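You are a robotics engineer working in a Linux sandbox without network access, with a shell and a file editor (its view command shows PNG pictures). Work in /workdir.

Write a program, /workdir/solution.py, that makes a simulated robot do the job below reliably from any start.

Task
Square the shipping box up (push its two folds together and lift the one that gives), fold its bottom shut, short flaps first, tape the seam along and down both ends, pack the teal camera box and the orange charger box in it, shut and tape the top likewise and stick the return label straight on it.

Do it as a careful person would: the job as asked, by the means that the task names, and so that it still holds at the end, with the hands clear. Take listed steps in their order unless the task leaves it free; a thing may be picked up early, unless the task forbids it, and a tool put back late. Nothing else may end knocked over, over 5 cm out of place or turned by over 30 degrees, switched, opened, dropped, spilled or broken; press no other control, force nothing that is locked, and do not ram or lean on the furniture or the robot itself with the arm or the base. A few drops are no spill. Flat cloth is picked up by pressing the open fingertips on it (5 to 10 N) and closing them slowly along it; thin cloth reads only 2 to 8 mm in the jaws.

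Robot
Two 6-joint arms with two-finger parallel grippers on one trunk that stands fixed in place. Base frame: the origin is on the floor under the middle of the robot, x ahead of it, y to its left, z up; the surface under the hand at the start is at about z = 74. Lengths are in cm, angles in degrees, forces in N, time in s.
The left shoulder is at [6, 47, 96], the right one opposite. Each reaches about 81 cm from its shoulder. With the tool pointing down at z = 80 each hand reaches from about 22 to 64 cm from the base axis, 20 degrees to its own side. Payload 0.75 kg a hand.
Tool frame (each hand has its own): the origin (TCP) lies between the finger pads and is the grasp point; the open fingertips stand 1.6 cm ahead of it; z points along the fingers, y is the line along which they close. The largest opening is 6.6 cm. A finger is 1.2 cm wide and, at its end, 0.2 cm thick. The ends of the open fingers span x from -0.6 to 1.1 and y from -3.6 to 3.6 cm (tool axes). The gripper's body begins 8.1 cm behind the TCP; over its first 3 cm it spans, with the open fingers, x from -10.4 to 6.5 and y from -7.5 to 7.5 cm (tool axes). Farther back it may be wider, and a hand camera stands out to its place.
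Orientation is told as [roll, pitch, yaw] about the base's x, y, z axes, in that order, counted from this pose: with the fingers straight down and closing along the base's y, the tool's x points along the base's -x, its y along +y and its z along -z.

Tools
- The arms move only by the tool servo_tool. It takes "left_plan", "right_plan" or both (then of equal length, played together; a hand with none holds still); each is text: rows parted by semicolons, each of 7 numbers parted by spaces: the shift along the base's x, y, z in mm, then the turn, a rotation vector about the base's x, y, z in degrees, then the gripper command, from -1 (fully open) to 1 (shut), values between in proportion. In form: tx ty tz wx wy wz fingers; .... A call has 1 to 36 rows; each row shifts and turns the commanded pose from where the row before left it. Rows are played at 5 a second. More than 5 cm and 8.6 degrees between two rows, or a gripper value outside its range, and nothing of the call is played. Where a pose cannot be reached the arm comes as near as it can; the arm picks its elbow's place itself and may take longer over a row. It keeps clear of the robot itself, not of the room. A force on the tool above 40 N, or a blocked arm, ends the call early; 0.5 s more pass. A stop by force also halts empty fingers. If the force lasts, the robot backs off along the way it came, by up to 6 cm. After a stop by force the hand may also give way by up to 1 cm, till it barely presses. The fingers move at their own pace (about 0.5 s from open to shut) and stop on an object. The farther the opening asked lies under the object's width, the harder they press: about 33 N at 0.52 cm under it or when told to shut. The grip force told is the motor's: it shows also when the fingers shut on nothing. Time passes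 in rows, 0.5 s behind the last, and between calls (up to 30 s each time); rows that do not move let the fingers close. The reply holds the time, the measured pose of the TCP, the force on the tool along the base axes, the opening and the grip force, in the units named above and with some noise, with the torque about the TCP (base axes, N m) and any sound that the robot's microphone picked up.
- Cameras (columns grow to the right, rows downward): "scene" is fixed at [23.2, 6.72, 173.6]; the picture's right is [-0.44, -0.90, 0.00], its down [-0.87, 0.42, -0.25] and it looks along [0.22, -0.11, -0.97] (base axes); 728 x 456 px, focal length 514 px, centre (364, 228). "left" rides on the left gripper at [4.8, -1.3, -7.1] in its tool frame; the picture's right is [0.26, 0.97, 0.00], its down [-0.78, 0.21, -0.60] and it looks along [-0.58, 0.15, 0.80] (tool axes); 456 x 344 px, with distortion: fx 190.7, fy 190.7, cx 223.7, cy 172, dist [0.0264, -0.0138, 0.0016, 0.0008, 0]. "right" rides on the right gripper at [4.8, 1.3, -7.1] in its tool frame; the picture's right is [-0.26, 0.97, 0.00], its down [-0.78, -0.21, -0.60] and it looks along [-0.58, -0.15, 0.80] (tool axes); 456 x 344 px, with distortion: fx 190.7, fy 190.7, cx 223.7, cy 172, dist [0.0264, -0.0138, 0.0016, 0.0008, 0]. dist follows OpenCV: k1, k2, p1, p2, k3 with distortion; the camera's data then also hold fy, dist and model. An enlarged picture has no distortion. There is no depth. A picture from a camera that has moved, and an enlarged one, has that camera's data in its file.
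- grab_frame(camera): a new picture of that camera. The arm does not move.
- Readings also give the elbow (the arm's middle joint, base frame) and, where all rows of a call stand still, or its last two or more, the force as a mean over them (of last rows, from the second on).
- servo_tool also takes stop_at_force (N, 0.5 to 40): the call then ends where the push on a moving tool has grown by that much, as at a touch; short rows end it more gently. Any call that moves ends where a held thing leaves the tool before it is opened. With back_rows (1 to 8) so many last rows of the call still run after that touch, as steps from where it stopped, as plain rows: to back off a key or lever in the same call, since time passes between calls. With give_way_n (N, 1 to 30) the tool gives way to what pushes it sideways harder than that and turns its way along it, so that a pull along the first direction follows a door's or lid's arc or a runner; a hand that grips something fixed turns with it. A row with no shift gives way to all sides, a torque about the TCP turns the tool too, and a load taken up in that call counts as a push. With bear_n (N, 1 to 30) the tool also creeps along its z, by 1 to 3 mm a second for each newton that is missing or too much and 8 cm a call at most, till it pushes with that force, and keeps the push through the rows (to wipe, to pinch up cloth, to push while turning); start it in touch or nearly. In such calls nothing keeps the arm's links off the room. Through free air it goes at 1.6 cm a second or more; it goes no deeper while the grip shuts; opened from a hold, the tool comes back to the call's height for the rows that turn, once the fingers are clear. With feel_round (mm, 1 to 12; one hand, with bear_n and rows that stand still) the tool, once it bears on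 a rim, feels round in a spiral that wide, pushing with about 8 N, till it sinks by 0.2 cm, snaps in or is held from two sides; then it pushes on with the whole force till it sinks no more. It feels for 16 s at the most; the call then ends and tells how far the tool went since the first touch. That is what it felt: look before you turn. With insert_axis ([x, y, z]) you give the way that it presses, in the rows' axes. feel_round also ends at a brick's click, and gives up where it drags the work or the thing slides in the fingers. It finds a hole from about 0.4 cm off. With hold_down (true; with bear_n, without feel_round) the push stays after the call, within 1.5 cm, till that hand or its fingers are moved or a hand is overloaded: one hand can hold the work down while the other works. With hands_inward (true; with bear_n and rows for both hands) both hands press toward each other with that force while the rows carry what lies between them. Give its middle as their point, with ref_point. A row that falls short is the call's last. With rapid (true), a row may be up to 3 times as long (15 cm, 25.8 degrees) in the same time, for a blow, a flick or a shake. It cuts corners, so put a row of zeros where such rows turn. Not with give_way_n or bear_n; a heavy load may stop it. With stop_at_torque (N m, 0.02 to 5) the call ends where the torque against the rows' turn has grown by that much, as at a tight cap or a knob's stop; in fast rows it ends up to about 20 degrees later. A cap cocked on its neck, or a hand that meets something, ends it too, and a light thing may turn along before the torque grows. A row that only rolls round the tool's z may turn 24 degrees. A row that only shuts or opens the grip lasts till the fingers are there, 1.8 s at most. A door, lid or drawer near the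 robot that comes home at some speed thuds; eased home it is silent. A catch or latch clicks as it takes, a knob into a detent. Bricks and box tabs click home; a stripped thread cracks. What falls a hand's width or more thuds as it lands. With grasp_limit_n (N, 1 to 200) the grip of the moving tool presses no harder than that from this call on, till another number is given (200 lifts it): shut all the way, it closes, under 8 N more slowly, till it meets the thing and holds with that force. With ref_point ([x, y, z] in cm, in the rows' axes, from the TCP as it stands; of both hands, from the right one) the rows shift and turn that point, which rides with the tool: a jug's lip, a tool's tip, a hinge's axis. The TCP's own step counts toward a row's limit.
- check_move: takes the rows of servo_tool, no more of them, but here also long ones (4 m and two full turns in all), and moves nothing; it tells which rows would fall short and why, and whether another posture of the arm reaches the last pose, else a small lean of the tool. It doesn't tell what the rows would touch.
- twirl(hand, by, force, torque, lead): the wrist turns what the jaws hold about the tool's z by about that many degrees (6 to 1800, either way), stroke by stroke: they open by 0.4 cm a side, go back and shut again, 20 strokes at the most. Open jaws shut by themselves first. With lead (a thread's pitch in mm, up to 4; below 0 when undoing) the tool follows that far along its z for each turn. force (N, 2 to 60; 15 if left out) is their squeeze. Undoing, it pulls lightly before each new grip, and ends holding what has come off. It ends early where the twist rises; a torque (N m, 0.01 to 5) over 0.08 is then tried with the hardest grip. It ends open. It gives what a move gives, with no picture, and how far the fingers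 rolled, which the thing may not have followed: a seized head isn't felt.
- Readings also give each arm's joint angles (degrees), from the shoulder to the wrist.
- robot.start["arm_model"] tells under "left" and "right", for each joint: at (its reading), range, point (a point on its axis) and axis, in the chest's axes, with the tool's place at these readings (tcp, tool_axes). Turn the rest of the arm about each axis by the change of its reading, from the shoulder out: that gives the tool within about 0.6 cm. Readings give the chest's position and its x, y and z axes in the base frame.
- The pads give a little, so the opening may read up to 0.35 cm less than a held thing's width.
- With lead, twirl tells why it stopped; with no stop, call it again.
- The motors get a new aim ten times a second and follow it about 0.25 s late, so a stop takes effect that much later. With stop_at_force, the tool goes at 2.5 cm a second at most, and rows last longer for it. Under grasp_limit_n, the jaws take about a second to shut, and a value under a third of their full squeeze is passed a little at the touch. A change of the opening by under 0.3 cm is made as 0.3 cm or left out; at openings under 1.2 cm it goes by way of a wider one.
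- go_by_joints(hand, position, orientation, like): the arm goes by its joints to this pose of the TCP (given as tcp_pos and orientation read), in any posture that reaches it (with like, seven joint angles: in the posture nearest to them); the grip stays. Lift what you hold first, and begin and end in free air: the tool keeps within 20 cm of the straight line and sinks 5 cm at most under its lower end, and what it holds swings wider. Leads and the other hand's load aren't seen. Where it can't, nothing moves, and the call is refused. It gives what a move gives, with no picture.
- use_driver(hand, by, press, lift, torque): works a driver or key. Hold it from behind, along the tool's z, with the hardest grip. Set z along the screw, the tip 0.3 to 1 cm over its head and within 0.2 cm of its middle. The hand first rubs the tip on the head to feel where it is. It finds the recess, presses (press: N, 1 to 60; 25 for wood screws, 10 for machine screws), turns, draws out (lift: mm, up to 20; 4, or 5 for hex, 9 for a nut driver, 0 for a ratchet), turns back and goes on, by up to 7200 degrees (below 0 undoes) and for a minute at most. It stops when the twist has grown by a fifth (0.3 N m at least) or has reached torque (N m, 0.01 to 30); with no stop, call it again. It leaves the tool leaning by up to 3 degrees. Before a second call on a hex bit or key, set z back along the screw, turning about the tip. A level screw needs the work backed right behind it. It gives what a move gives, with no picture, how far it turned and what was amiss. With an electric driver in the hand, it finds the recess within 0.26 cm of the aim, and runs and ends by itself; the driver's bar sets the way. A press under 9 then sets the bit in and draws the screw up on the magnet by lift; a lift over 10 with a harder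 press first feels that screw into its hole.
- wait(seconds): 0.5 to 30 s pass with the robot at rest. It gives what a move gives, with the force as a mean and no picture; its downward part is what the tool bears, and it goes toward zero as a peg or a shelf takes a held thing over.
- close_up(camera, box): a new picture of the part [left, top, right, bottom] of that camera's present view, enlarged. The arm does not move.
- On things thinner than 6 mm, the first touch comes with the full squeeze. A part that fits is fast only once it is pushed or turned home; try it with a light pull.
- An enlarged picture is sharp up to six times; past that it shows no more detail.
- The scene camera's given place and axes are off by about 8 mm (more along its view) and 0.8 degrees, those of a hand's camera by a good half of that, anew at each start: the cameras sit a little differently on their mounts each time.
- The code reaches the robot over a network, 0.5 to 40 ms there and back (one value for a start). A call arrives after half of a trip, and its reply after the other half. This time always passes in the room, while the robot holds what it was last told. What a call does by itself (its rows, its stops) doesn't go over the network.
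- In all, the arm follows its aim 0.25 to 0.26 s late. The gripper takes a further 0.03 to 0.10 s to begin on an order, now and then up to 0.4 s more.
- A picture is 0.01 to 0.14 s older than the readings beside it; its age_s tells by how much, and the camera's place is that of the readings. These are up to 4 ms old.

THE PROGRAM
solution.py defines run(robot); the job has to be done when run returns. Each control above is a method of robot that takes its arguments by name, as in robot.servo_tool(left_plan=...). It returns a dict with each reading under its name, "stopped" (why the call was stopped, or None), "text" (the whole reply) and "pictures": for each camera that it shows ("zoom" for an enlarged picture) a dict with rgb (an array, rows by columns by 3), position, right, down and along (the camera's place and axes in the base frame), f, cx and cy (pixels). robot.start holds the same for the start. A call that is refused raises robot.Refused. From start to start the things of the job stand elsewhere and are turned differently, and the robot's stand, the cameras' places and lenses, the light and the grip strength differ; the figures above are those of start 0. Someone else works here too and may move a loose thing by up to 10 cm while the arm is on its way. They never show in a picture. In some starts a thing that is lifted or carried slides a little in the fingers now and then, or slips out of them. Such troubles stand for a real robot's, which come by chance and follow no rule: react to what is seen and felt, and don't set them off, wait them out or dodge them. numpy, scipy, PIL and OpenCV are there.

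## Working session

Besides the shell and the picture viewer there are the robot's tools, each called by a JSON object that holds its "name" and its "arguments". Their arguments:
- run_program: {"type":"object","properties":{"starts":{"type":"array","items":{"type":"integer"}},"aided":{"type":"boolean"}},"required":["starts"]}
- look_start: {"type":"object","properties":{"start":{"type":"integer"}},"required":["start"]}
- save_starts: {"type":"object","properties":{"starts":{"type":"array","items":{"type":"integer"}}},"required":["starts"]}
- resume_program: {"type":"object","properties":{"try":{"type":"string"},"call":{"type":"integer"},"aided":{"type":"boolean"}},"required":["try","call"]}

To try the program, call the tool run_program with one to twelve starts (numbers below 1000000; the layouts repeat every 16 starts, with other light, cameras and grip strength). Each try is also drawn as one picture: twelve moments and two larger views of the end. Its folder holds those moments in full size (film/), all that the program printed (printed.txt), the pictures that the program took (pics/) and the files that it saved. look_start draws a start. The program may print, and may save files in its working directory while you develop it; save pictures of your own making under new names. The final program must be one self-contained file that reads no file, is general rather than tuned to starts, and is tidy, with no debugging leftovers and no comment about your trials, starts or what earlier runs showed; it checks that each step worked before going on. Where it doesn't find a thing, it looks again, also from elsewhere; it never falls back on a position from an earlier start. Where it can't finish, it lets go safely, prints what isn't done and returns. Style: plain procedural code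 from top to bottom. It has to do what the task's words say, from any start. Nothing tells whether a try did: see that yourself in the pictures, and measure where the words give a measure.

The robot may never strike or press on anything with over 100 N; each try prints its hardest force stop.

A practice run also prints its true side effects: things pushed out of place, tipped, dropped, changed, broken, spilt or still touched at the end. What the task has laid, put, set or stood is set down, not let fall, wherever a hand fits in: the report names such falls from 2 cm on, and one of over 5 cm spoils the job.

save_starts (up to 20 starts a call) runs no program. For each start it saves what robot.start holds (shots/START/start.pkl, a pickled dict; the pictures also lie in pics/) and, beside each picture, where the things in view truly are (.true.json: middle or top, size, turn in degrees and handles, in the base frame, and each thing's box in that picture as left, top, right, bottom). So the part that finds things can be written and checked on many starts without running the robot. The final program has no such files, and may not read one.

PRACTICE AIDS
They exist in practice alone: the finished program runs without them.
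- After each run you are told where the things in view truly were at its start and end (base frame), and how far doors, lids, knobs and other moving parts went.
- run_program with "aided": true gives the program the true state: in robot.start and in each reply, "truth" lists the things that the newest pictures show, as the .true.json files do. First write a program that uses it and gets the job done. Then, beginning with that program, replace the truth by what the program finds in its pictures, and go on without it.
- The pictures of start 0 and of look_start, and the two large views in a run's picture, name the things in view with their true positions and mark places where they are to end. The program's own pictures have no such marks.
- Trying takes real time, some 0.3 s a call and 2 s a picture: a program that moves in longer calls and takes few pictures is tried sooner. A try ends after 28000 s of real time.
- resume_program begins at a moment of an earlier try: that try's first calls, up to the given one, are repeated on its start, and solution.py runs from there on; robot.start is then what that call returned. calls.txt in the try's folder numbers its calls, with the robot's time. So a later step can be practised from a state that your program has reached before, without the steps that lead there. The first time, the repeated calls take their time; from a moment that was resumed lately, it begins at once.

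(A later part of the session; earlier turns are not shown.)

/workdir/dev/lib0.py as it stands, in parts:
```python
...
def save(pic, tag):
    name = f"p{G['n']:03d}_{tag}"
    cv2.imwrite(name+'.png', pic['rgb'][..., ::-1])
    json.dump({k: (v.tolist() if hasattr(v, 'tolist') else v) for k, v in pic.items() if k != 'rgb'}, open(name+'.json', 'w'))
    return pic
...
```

View /workdir/pics/m.png

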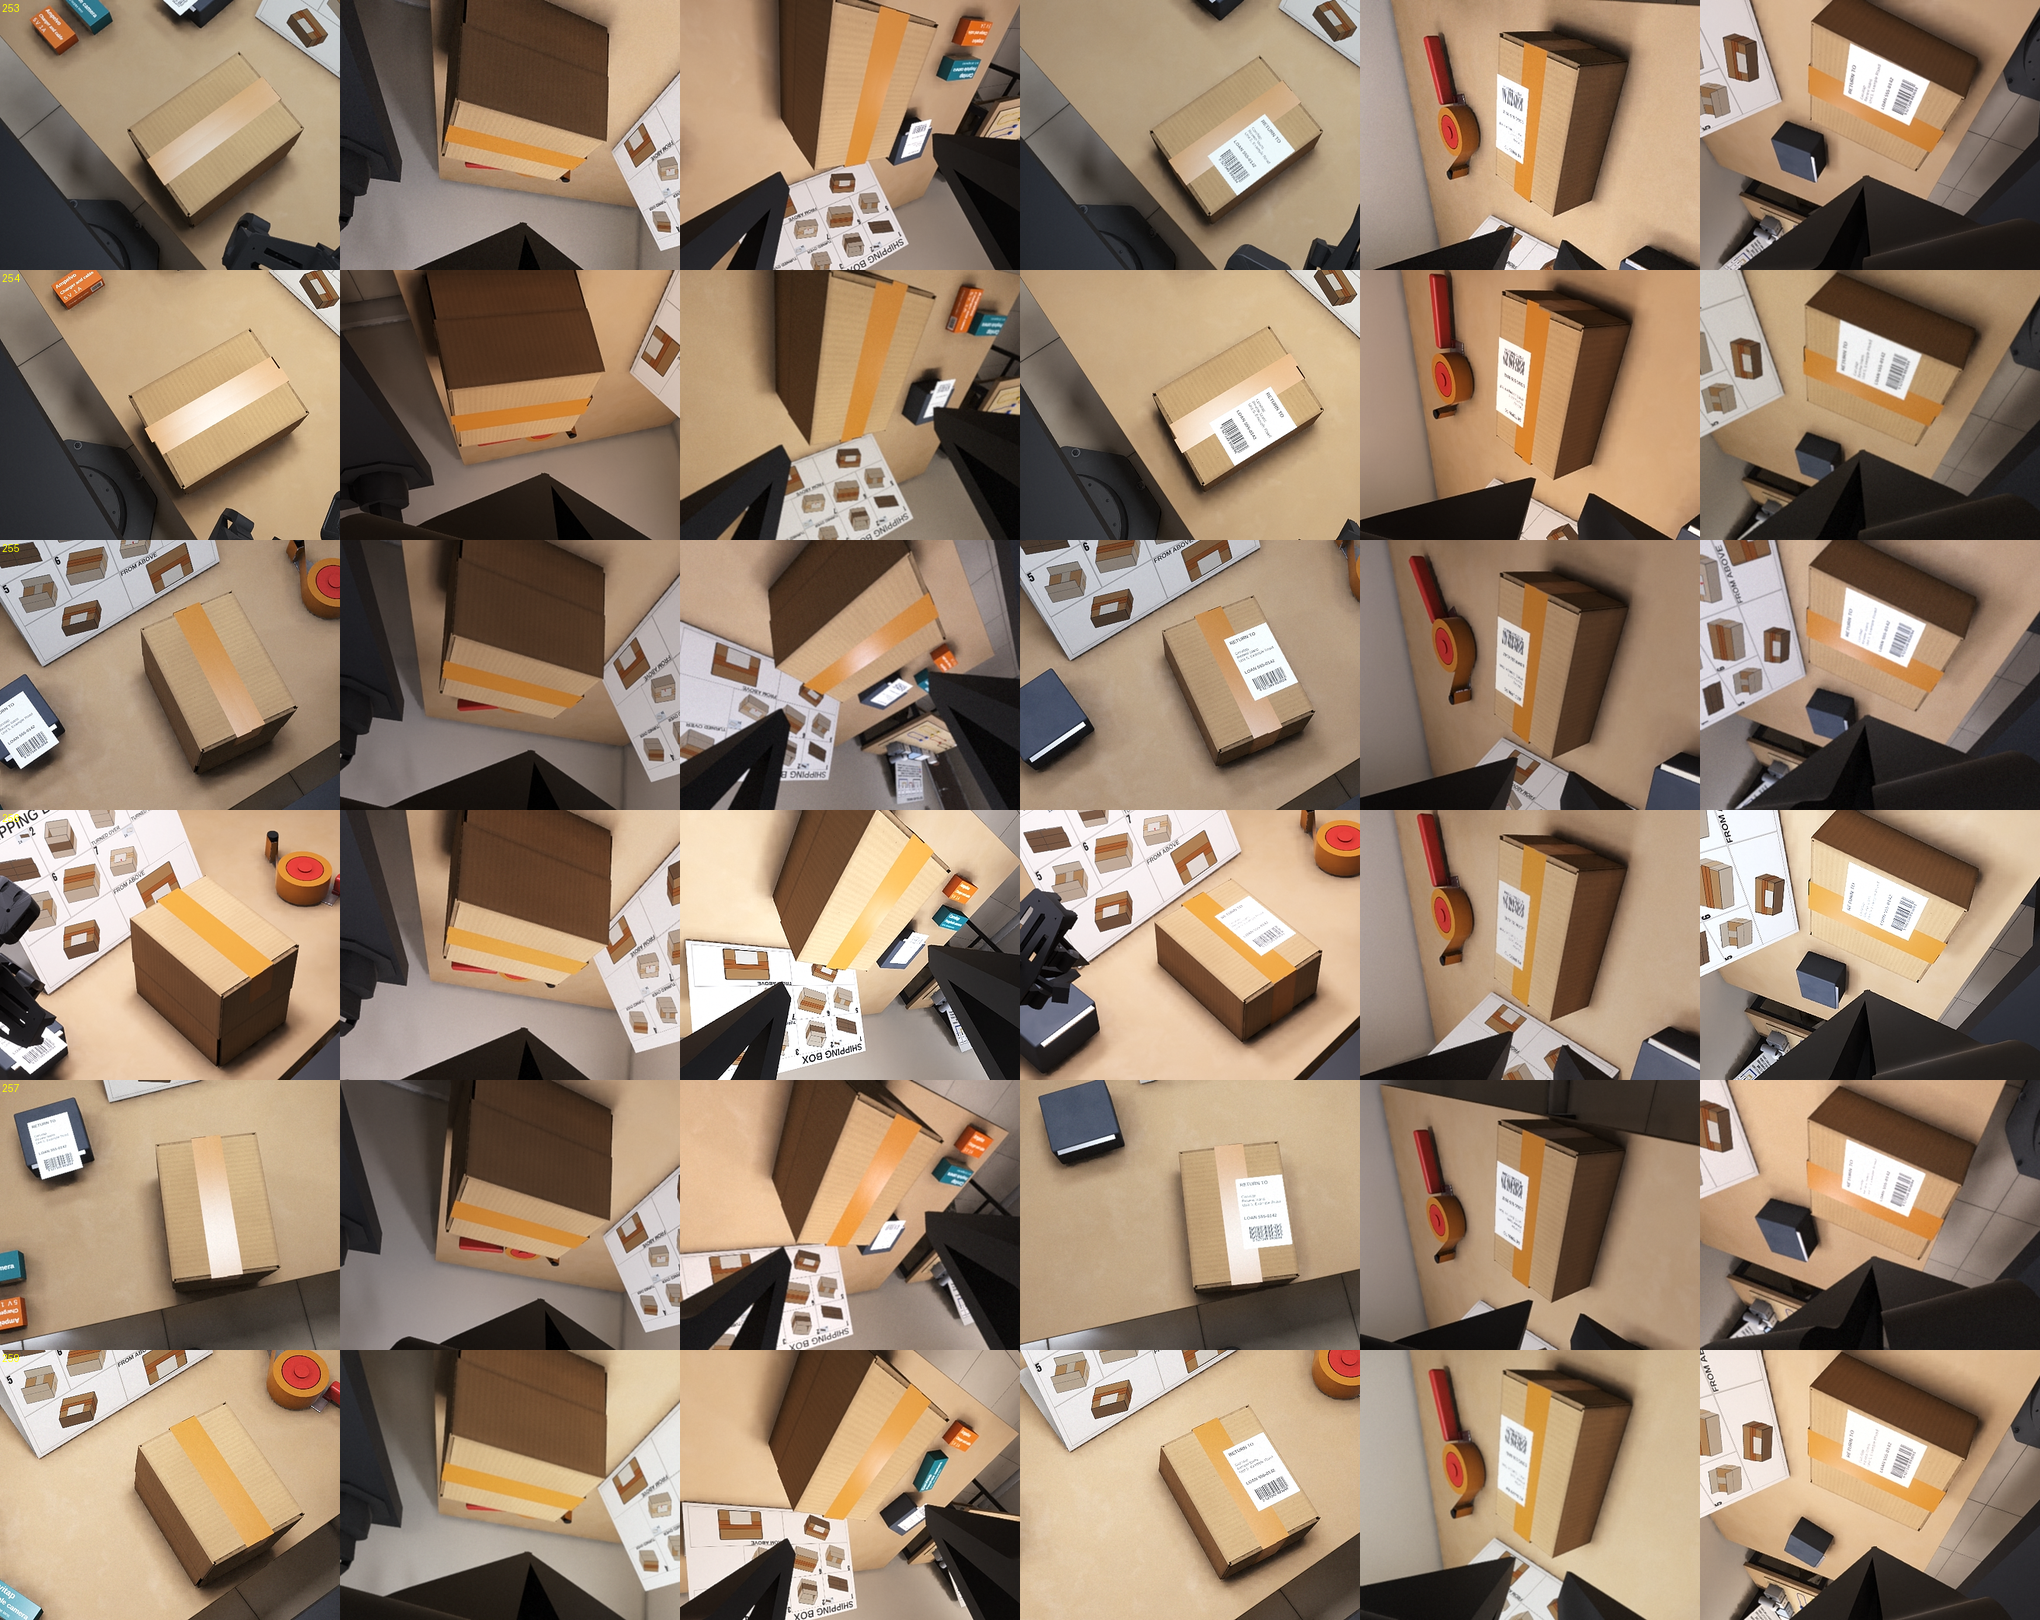

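View /workdir/pics/m2.png

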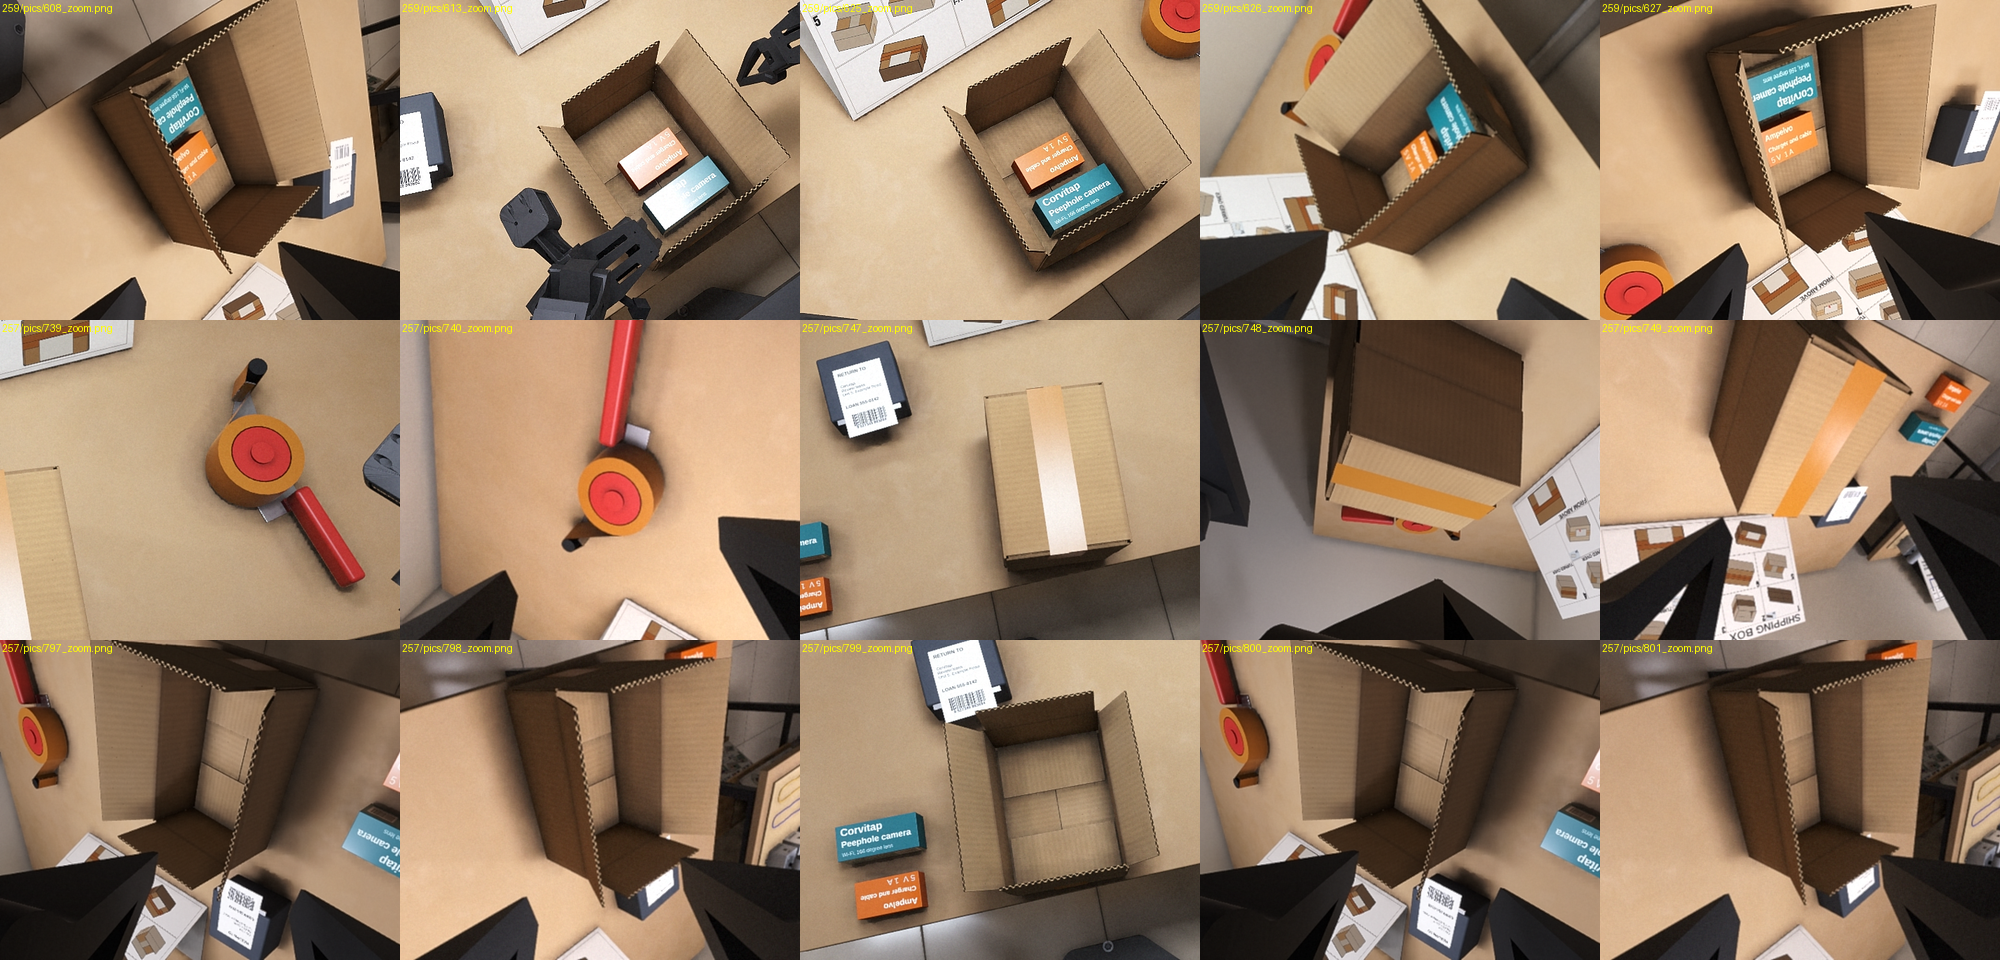

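```bash
cd /workdir && for d in runs/*; do if [ -f $d/solution.py ] && ! grep -q "development helpers" $d/solution.py && grep -q "^JOB" $d/solution.py; then echo "$(basename $d): troubles $(grep -c Trouble $d/printed.txt) | $(tail -1 $d/printed.txt | cut -c1-110)"; fi; done; echo; ls -d runs/0[0-1][0-9]_* runs/12[0-7]_* 2>/dev/null | tr '\n' ' '; echo; for d in runs/*; do if [ -f $d/data.jsonl ] && ! head -1 $d/data.jsonl | grep -q '"truth"'; then echo "no truth: $(basename $d) $(grep -h '^MARK\|GAVE' $d/log.txt 2>/dev/null | tail -2 | tr '\n' ' ')"; fi; done; python3 - <<'E'
from PIL import Image
import glob,numpy as np
ims=[]
for d in sorted(glob.glob('runs/13[45]_start*')):
    z=sorted(glob.glob(d+'/pics/*_zoom.png'),key=lambda f:int(f.split('/')[-1].split('_')[0]))
    j=Image.open(z[-2]).convert('RGB'); w,h=j.size
    j=j.crop((int(.3*w),0,int(.8*w),int(.38*h))).resize((450,280),Image.LANCZOS)
    ims.append(Image.fromarray((255*(np.asarray(j)/255.)**.55).astype('uint8')))
M=Image.new('RGB',(1800,840))
for k,i in enumerate(ims): M.paste(i,((k%4)*450,(k//4)*280))
M.save('pics/m3.png')
E
```

```text
125_start208: troubles 1 | Done after 1672 s: stick the label on
125_start209: troubles 0 | Done after 1557 s: stick the label on
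125_start210: troubles 4 | Not done: square the box up; stand it on end; fold the short bottom flaps; shut and tape the bottom; turn the 
125_start211: troubles 5 | Not done: shut and tape the top; stick the label on
125_start216: troubles 2 | Done after 1677 s: stick the label on
125_start217: troubles 6 | Not done: shut and tape the top; stick the label on
128_start226: troubles 4 | Not done: shut and tape the top; stick the label on
128_start227: troubles 0 | Done after 1498 s: stick the label on
128_start229: troubles 1 | Done after 1535 s: stick the label on
128_start232: troubles 0 | Done after 1629 s: stick the label on
128_start233: troubles 1 | Done after 1550 s: stick the label on
128_start236: troubles 0 | Done after 1596 s: stick the label on
134_start242: troubles 0 | Done after 1589 s: stick the label on
134_start244: troubles 0 | Done after 1505 s: stick the label on
134_start246: troubles 0 | Done after 1574 s: stick the label on
134_start247: troubles 2 | Done after 1617 s: stick the label on
134_start250: troubles 0 | Done after 1454 s: stick the label on
134_start251: troubles 0 | Done after 1565 s: stick the label on
135_start253: troubles 0 | Done after 1593 s: stick the label on
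135_start254: troubles 1 | Done after 1495 s: stick the label on
135_start255: troubles 0 | Done after 1586 s: stick the label on
135_start256: troubles 0 | Done after 1509 s: stick the label on
135_start257: troubles 1 | Done after 1893 s: stick the label on
135_start259: troubles 0 | Done after 1481 s: stick the label on

runs/120_start17 runs/120_start18 runs/120_start21 runs/120_start22 runs/120_start27 runs/120_start29 runs/120_start30 runs/120_start35 runs/120_start42 runs/120_start47 runs/120_start56 runs/120_start57 runs/121_start17 runs/121_start21 runs/121_start22 runs/121_start29 runs/121_start3 runs/121_start7 runs/122_start24 runs/122_start25 runs/122_start28 runs/122_start31 runs/122_start36 runs/122_start48 runs/123_start19 runs/123_start24 runs/123_start25 runs/123_start33 runs/123_start38 runs/123_start45 runs/124_start19 runs/124_start24 runs/124_start25 runs/124_start38 runs/124_start42 runs/124_start7 runs/125_start208 runs/125_start209 runs/125_start210 runs/125_start211 runs/125_start216 runs/125_start217 runs/126_start210 runs/126_start3 runs/126_start5 runs/126_start9 runs/127_start3 
```

View /workdir/pics/m3.png

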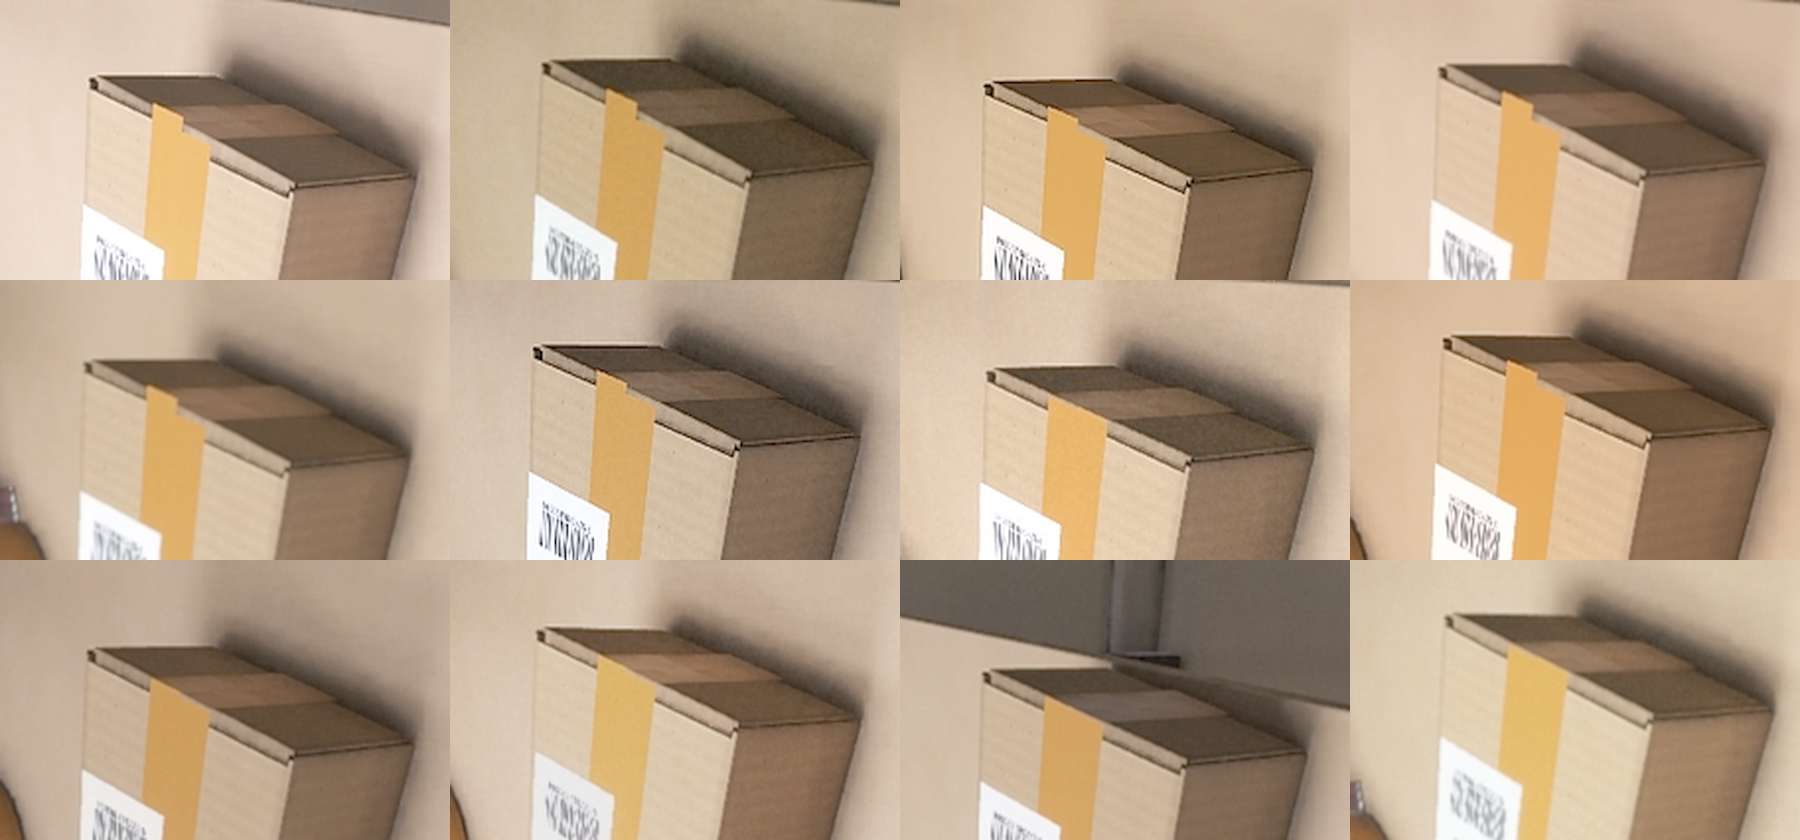

